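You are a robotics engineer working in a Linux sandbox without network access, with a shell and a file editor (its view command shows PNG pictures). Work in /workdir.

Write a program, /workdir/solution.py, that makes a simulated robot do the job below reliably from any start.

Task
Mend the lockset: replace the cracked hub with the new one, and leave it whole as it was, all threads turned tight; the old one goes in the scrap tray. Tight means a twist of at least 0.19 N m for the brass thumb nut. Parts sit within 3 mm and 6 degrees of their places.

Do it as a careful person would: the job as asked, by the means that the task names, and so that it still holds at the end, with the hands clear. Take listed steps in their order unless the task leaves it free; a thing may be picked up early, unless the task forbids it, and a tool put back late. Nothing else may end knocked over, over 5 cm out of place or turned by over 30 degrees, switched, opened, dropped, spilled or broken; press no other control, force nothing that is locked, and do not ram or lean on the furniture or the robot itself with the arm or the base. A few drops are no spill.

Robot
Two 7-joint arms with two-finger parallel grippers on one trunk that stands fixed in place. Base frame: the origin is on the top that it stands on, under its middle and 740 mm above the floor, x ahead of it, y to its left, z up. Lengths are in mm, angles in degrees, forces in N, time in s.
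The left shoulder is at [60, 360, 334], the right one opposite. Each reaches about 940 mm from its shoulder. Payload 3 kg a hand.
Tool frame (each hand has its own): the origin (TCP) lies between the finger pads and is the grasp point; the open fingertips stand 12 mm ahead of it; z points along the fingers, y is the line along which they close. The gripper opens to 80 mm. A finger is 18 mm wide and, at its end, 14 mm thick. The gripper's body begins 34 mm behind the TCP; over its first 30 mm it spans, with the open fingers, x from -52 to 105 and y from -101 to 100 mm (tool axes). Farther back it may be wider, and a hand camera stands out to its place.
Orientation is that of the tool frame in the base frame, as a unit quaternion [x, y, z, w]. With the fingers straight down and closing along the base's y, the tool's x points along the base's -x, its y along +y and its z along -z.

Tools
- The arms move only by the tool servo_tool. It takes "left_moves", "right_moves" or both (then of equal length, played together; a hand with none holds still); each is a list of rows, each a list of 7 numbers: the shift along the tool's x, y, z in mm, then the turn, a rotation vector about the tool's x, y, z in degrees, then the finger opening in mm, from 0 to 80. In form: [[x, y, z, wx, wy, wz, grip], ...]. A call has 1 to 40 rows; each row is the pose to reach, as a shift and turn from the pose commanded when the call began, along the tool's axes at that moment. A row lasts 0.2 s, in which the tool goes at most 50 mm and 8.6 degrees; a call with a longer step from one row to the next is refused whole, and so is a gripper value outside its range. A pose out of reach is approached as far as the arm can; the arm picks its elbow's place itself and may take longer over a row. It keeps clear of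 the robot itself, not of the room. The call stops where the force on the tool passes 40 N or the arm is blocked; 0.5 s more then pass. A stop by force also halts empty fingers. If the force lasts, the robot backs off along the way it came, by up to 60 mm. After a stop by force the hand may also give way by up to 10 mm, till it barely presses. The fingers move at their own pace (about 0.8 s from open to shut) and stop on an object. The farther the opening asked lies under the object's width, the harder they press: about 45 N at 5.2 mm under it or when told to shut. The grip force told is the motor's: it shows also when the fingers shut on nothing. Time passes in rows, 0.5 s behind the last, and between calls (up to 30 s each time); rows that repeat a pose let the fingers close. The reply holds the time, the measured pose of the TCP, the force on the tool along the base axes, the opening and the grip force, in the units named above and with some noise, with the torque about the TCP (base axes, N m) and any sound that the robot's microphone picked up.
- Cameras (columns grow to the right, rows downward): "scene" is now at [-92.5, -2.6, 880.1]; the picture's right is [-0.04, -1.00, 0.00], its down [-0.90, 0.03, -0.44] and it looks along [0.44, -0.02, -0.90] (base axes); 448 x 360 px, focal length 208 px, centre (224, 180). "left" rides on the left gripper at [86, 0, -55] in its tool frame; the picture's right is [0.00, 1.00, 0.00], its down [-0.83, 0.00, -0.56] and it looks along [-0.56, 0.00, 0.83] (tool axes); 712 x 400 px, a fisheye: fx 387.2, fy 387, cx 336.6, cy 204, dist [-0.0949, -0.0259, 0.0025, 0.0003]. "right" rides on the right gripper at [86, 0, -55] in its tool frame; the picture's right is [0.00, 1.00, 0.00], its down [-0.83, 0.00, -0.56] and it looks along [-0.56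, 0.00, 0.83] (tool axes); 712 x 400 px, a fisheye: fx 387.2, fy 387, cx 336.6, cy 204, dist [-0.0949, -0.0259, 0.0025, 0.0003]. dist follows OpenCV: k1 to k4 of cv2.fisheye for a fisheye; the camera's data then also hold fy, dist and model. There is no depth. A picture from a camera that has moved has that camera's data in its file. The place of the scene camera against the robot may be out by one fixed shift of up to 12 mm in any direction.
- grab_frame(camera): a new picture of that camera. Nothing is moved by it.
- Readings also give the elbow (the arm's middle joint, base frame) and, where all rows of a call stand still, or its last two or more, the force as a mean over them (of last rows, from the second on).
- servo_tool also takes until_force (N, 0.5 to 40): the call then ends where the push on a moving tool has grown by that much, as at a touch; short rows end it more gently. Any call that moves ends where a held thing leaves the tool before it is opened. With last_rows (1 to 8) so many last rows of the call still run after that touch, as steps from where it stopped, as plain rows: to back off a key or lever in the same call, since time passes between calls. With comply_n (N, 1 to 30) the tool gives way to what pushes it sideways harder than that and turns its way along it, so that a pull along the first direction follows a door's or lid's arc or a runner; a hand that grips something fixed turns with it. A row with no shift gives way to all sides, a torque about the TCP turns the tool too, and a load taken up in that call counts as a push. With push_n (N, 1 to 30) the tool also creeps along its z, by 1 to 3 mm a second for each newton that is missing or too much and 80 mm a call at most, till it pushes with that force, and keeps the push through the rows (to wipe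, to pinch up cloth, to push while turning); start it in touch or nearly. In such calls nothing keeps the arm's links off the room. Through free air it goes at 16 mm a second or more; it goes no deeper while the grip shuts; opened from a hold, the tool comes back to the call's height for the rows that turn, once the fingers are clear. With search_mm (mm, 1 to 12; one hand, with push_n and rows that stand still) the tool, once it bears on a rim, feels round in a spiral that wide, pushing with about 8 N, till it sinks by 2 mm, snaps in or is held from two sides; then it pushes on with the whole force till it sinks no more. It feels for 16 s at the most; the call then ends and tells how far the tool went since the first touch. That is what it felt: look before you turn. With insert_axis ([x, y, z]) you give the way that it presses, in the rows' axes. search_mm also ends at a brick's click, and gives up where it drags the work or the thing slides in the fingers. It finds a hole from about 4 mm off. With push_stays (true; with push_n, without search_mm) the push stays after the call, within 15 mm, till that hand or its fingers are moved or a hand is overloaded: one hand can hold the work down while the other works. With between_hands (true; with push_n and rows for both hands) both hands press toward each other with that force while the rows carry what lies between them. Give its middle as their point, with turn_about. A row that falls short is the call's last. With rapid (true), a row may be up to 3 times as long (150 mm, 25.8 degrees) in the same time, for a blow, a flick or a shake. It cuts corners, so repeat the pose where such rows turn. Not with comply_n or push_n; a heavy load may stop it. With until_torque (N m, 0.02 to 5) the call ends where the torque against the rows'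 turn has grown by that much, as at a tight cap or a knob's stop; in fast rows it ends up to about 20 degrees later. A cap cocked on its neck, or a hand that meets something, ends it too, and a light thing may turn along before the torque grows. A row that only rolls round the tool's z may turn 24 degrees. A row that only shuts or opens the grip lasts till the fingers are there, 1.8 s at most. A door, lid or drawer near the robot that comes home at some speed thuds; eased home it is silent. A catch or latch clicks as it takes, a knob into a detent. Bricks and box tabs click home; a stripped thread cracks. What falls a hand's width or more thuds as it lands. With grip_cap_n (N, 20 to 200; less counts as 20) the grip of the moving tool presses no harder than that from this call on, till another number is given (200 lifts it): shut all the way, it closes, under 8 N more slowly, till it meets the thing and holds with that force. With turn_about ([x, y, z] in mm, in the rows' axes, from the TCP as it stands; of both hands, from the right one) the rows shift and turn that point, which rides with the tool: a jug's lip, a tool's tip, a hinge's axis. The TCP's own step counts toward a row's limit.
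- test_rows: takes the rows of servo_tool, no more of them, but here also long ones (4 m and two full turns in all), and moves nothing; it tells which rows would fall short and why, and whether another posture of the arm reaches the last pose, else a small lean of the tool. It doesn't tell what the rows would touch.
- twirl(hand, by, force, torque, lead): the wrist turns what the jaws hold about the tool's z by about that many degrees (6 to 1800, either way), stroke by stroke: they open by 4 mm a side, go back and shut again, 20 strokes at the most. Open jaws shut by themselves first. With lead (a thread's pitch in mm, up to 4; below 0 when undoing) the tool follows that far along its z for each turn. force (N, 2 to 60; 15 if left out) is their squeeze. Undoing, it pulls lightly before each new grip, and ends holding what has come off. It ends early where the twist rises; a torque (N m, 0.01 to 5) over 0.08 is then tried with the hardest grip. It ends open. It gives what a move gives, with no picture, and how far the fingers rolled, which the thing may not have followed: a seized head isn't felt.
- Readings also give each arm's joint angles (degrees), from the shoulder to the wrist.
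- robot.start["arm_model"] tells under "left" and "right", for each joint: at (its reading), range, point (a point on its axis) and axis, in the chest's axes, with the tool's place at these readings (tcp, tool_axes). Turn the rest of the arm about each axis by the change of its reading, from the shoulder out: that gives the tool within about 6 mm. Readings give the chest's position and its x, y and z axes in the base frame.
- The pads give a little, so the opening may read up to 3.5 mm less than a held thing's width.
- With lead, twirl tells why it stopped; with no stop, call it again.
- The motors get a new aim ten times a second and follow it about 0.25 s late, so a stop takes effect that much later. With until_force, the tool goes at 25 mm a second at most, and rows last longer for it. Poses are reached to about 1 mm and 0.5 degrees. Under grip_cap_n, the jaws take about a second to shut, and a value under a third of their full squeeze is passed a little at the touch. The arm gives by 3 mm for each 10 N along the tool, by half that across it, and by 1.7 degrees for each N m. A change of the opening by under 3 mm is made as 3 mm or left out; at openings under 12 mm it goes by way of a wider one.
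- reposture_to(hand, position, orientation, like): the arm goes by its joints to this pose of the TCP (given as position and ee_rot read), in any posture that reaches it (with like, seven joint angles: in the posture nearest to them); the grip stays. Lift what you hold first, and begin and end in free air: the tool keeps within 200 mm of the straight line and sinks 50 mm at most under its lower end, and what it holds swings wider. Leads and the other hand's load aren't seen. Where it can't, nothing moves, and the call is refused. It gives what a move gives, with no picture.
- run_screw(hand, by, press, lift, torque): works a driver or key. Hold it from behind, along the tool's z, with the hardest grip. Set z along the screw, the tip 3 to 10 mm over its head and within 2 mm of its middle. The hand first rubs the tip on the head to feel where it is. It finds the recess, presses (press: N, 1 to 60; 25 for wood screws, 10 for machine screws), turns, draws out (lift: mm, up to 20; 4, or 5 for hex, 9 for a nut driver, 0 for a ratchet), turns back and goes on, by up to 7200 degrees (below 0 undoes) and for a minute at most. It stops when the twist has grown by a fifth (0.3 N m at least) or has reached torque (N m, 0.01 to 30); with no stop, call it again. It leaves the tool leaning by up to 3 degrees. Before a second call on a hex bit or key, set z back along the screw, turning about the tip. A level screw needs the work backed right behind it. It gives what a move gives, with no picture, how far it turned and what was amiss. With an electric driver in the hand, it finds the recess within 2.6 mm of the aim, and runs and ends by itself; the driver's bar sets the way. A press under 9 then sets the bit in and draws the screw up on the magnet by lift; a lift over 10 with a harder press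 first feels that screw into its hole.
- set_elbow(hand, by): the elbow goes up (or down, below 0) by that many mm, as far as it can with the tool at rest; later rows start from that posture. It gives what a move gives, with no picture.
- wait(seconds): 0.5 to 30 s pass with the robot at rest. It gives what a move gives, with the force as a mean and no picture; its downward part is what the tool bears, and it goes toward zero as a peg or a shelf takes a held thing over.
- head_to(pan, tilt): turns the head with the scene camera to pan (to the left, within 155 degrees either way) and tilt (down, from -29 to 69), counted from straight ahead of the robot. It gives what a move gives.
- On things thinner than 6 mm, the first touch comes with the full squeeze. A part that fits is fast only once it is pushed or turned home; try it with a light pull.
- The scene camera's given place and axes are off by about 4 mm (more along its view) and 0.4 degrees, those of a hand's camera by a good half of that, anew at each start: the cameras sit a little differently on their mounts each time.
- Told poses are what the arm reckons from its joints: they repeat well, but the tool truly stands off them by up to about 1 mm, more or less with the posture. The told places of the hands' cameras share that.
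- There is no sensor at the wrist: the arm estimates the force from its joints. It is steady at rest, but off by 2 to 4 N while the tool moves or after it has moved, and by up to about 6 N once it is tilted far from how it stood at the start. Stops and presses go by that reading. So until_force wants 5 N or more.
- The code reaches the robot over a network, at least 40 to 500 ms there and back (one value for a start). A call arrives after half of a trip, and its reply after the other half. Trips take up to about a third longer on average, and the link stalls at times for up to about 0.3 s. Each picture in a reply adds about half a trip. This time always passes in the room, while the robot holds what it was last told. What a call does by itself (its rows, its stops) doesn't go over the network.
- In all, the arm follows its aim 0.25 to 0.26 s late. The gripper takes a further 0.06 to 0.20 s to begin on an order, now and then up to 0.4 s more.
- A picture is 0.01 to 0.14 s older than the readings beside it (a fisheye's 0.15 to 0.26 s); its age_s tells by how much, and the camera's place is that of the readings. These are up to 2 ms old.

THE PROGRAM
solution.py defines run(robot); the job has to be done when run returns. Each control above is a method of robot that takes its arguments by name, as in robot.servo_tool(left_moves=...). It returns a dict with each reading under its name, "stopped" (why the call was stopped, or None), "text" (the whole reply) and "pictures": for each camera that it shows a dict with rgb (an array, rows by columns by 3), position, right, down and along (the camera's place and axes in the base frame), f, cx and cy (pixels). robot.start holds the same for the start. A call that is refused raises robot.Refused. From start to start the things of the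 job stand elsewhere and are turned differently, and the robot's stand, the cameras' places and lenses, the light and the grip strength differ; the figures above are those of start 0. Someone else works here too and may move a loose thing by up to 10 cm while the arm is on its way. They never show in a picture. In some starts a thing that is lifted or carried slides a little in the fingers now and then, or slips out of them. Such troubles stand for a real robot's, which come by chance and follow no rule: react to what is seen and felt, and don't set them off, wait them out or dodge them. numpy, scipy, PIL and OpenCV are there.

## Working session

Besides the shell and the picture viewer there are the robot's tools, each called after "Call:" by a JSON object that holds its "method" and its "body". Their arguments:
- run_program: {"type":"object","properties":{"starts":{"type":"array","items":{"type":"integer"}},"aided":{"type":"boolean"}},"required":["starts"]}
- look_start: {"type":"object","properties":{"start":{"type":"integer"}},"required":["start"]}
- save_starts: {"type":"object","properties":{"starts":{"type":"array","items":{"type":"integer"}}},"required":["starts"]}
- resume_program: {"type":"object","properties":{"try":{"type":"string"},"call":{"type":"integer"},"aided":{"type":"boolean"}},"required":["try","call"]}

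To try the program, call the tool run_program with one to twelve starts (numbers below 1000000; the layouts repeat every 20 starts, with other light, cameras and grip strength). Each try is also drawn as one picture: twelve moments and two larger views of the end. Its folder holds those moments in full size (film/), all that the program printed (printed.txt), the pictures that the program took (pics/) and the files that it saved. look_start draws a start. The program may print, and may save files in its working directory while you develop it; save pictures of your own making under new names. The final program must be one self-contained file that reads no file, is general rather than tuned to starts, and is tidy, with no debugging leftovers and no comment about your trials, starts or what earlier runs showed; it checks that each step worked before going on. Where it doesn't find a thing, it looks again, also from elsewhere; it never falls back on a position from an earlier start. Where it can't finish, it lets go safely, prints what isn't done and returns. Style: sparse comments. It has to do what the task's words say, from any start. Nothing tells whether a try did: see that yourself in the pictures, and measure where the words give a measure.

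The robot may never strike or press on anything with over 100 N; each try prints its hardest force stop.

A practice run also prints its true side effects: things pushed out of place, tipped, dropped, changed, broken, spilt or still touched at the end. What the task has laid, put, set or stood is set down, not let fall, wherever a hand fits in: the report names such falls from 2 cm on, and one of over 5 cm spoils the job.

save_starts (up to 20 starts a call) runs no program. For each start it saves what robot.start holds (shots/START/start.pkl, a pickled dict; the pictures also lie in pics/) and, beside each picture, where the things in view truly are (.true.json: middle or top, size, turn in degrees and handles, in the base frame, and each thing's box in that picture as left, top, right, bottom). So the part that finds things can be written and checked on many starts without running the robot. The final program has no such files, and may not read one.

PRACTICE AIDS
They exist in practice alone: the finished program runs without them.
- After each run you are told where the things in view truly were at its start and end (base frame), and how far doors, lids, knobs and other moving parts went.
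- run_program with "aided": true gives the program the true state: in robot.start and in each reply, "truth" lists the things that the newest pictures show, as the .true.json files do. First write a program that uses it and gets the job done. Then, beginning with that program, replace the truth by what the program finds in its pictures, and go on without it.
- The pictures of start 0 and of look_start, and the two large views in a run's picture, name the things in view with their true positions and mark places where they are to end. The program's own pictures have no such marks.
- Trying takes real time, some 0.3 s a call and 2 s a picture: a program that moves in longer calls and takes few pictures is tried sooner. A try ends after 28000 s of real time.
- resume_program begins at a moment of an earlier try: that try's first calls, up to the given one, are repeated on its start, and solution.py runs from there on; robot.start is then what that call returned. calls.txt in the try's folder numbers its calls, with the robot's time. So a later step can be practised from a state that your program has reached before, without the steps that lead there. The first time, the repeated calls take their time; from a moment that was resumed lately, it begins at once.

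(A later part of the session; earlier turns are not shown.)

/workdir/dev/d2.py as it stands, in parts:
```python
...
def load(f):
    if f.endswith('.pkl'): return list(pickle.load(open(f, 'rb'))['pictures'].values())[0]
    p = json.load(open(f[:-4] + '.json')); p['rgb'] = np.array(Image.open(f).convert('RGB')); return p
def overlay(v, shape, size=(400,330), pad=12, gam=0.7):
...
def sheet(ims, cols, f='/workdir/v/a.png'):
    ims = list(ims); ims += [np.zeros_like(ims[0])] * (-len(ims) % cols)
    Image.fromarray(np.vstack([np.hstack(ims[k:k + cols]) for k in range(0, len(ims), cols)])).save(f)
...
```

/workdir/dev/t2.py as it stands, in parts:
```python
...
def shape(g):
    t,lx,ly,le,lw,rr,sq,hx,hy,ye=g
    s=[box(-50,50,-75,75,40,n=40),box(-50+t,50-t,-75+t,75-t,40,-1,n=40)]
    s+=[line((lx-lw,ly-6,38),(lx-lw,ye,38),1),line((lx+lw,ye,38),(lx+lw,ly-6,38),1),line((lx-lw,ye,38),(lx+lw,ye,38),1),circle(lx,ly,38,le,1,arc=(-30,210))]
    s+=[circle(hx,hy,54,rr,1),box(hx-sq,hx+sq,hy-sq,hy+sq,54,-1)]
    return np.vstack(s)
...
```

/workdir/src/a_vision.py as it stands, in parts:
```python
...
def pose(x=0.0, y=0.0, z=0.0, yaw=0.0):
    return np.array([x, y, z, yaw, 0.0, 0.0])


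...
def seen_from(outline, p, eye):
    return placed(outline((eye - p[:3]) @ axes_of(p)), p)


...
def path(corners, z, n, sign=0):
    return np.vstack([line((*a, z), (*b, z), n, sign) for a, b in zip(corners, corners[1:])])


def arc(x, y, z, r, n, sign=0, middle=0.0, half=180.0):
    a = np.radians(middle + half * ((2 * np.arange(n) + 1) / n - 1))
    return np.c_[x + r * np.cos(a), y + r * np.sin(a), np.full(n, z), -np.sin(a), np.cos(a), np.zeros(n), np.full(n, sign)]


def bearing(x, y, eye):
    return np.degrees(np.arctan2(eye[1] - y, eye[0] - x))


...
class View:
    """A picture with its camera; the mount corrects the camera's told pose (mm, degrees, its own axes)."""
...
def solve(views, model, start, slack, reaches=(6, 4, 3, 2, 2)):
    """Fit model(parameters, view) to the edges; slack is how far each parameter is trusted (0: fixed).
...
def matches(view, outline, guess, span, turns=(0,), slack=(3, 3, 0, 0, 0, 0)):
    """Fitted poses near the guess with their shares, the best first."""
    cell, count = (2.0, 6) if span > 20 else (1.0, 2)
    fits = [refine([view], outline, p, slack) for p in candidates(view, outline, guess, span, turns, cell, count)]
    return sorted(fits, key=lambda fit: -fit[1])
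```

```bash
cd /workdir/dev && cat > u2.py <<'E'
from d2 import *
mr=np.load('mr0.npy'); ml=np.array([.96,-.36,-.74,.55,-.14,.05])
ims=[]
def t(f,o,g,span,turns=(0,),m=mr,yaw=0):
    v=View(load(R+f+'.pkl'),m); t0=time.time()
    r=matches(v,o,g,span,turns,(3,3,0,yaw,0,0))
    print(f,o.__name__,[(p[[0,1,3]].round(1).tolist(),round(float(q),2)) for p,q in r[:3]],round(time.time()-t0,2))
    ims.append(overlay(v,seen_from(o,r[0][0],v.eye)))
near=np.arange(-12,13,4); full=np.arange(0,360,6); half=np.arange(0,180,8)
t('005_start0/a0',rose_outline,pose(328,134,43),10)
t('005_start0/n00',nut_outline,pose(364,105,43),10)
t('006_start0/c0',cover_outline,pose(328,174,40),10,near,yaw=3)
t('007_start0/l0',lever_outline,pose(307,183,26),10,near,yaw=3)
t('007_start0/j0',hub_outline,pose(327,135,16),10,near,yaw=3)
t('007_start0/m0',hub_outline,pose(250,60,12),130,half,yaw=3)
t('006_start0/i0',hub_outline,pose(250,60,12),130,half,yaw=3)
t('006_start0/i3',cover_outline,pose(250,160,12),130,full,yaw=3)
t('007_start0/j0',lever_outline,pose(400,230,12),130,full,yaw=3)
t('007_start0/j0',nut_outline,pose(400,200,12),130)
t('007_start0/j0',rose_outline,pose(400,100,12),130)
t('003_start0/k3',stand_outline,pose(400,440,12),130,m=ml)
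t('003_start0/k7',knob_outline,pose(428,468,16),10,m=ml)
t('003_start0/r0',hub_top,pose(326,139,16),5,near,m=ml,yaw=3)
t('006_start0/n1u',stud_outline,pose(290,230,43),4)
t('006_start0/i1',open_lock_outline,pose(330,165,0),15,near,yaw=3)
sheet(ims,4)
E
python u2.py
```

```text
005_start0/a0 rose_outline [([325.8, 137.6, 0.0], 0.96), ([337.0, 139.1, 0.0], 0.08)] 0.04
005_start0/n00 nut_outline [([361.7, 108.6, 0.0], 0.73), ([367.3, 94.6, 0.0], 0.15)] 0.03
006_start0/c0 cover_outline [([325.1, 168.7, 0.7], 0.69), ([325.2, 179.0, 0.7], 0.23)] 0.12
007_start0/l0 lever_outline [([306.0, 184.6, 0.5], 0.61), ([306.3, 175.6, 0.3], 0.42)] 0.05
007_start0/j0 hub_outline [([324.7, 137.7, 1.1], 0.71), ([336.9, 130.0, 10.6], 0.3)] 0.11
007_start0/m0 hub_outline [([225.8, 22.7, 96.0], 0.86), ([259.6, 95.4, 91.9], 0.36), ([295.5, 98.1, 47.3], 0.29)] 0.3
006_start0/i0 hub_outline [([227.5, 21.8, 95.3], 0.91), ([325.2, 137.0, 179.6], 0.54), ([362.3, 175.9, 103.3], 0.27)] 0.3
006_start0/i3 cover_outline [([200.7, 201.5, 1.5], 0.5), ([289.2, 135.9, 270.7], 0.34), ([313.9, 161.2, 0.7], 0.33)] 0.37
007_start0/j0 lever_outline [([444.6, 287.2, -0.1], 0.86), ([444.5, 235.0, 180.0], 0.8), ([513.4, 240.9, 158.3], 0.71)] 0.2
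007_start0/j0 nut_outline [([445.8, 191.1, 0.0], 0.88), ([445.6, 131.5, 0.0], 0.87), ([324.8, 160.9, 0.0], 0.36)] 0.09
007_start0/j0 rose_outline [([446.0, 60.8, 0.0], 0.69), ([469.0, 215.1, 0.0], 0.21), ([446.7, 194.4, 0.0], 0.2)] 0.13
003_start0/k3 stand_outline [([424.8, 469.7, 0.0], 0.85), ([494.4, 468.7, 0.0], 0.31), ([517.6, 360.1, 0.0], 0.19)] 0.18
003_start0/k7 knob_outline [([423.3, 470.2, 0.0], 0.93), ([435.5, 456.6, 0.0], 0.06)] 0.13
003_start0/r0 hub_top [([323.6, 137.4, 0.3], 0.89)] 0.03
006_start0/n1u stud_outline [([289.9, 228.7, 0.0], 1.0), ([293.8, 232.8, 0.0], 0.39)] 0.03
006_start0/i1 open_lock_outline [([325.3, 169.7, 0.6], 0.78), ([322.1, 166.2, -0.4], 0.43)] 0.16
```

View /workdir/v/a.png

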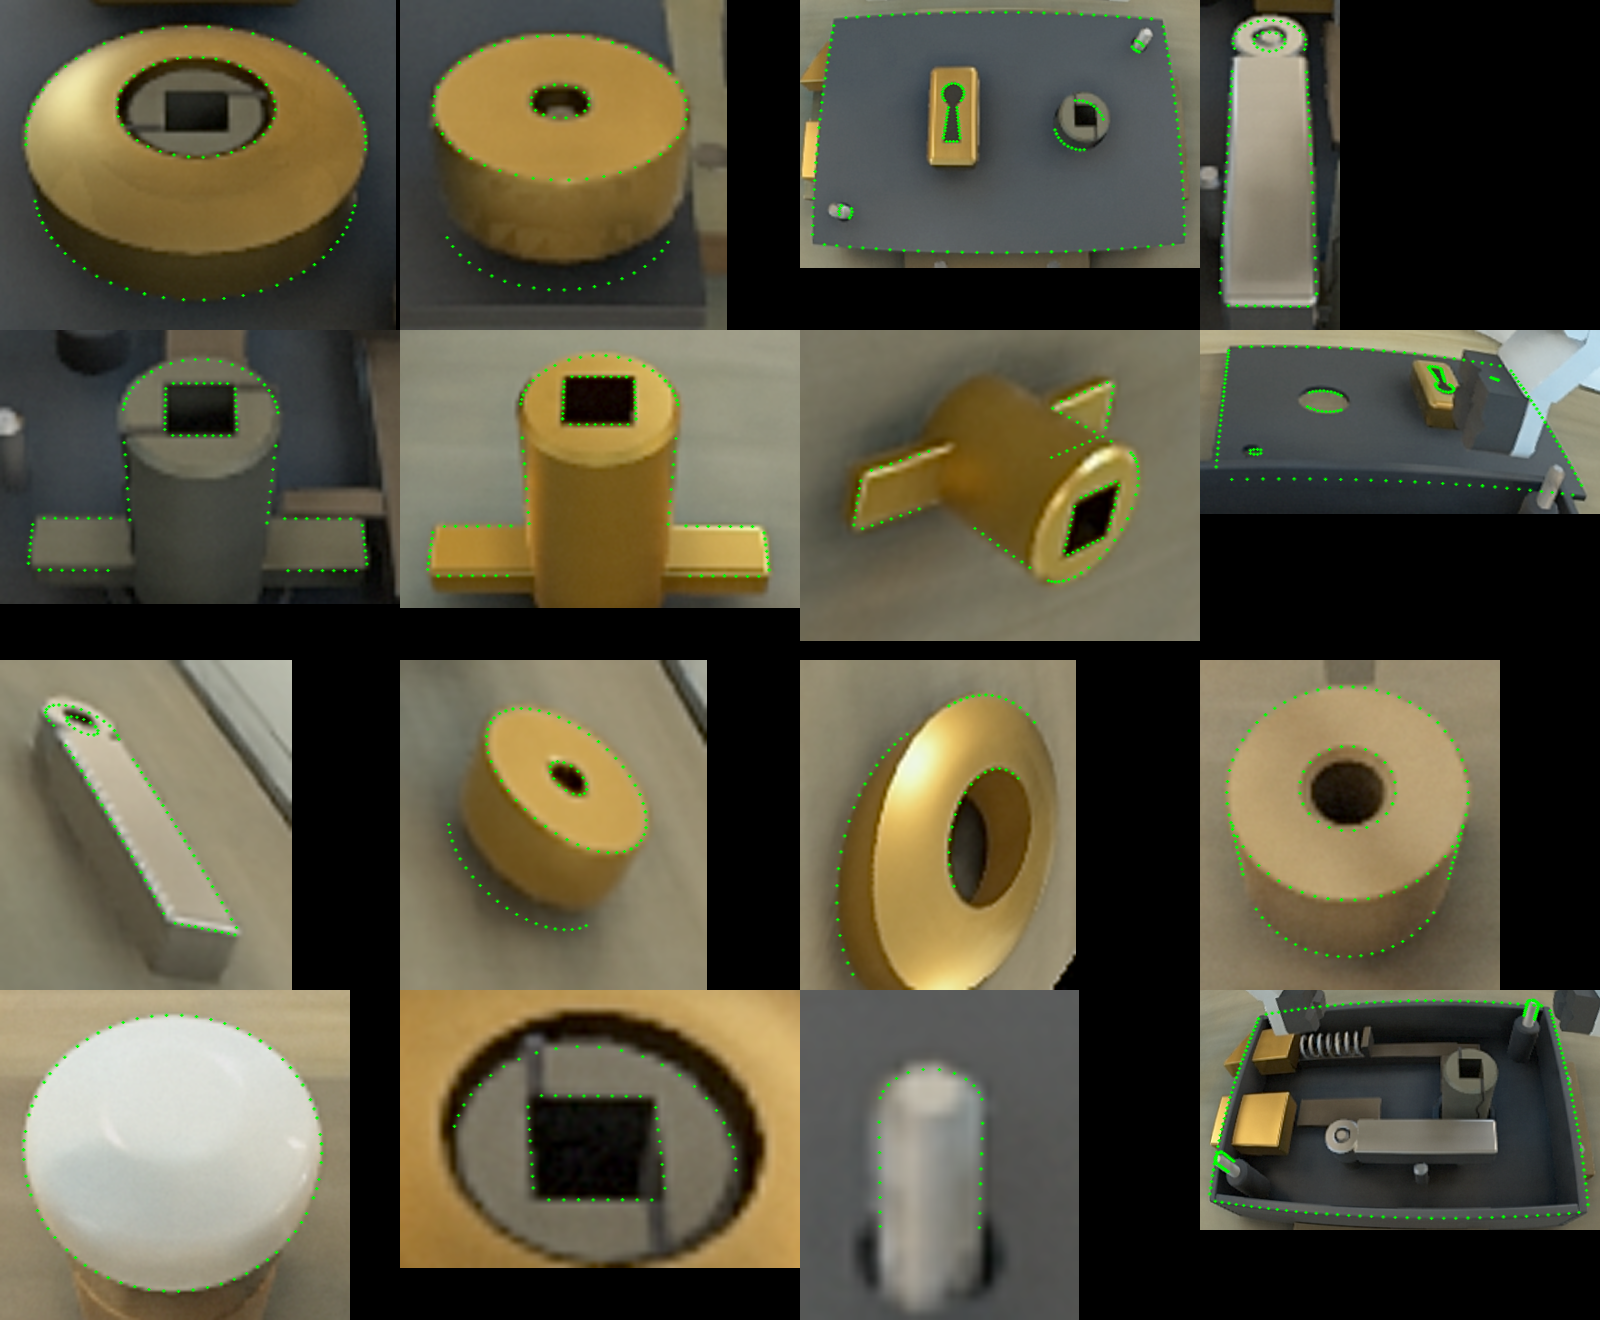

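```bash
cd /workdir/dev && cat > u3.py <<'E'
from d2 import *
mr=np.load('mr0.npy'); ml=np.array([.96,-.36,-.74,.55,-.14,.05])
def geo(items,shape,g0,label,ps=(2,2,0,0,0,0),gs=None,reach=(5,4,3,2,2,2),size=(400,330)):
    "items: (file, mount, pose): own pose per picture, shared dimensions"
    V=[View(load(R+f if f.endswith('.png') else R+f+'.pkl'),m) for f,m,p in items]; n=len(V)
    for k,v in enumerate(V): v.k=k
    model=lambda p,v: seen_from(lambda e:shape(p[6*n:],e),p[6*v.k:6*v.k+6],v.eye)
    x,q=solve(V,model,np.r_[np.concatenate([p for _,_,p in items]),g0],np.r_[np.tile(ps,n),np.ones(len(g0))*1.5 if gs is None else gs],reach)
    print(label,x[6*n:],round(q,2)); print(x[:6*n].reshape(n,6)[:,:4].round(1).tolist())
    return [overlay(v,model(x,v),size=size) for v in V]
if __name__=='__main__':
    ims=[]
    nut=lambda g,e: np.vstack([arc(0,0,14,g[0],48),arc(0,0,14,g[1],16,-1),arc(0,0,g[2],g[0],20,0,bearing(0,0,e),70)])
    ims+=geo([('005_start0/n00',mr,pose(361.7,108.6,43)),('005_start0/a0',mr,pose(361.7,108.6,43)),('007_start0/j0',mr,pose(445.8,191.1,12))],nut,[12.1,2.8,4],'nut')
    def lever(g,e):
        w,l,re,rh,y0,ze=g
        return np.vstack([path([(-w, -y0), (-w, -l)], 11.5, 24), path([(-w, -l), (w, -l)], 11.5, 10),path([(w, -l), (w, -y0)], 11.5, 24), arc(0, 0, ze, re, 18, 0, 90, 115), arc(0, 0, ze, rh, 14)])
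    ims+=geo([('007_start0/l0',mr,pose(306,185,26)),('006_start0/i0',mr,pose(305,185,26)),('006_start0/i3',mr,pose(305,185,26)),('006_start0/i2',mr,pose(305,185,26)),('007_start0/l5',mr,pose(445,286,12))],lever,[6.8,58,7,3,7,12],'lever',ps=(2,2,0,2,0,0))
    def im(f):
        p=load(R+f+'.pkl'); a=np.ascontiguousarray(p['rgb'][::-1,::-1][:330,175:575]); return (255*(a/255.)**.7).astype(np.uint8)
    ims+=[im(f) for f in ['003_start0/k2','003_start0/k4','006_start0/n1u','007_start0/l3']]
    sheet(ims,4)
E
python u3.py
```

```text
nut [12.14  2.68  3.95] 0.94
[[361.8, 108.6, 43.0, 0.0], [362.2, 109.1, 43.0, 0.0], [445.9, 191.1, 12.0, 0.0]]
lever [ 6.68 58.11  6.95  3.24  7.   12.81] 0.68
[[306.1, 185.0, 26.0, 0.2], [305.7, 185.0, 26.0, 0.8], [306.2, 185.1, 26.0, -0.3], [305.9, 184.7, 26.0, 0.6], [445.3, 286.0, 12.0, 0.1]]
```

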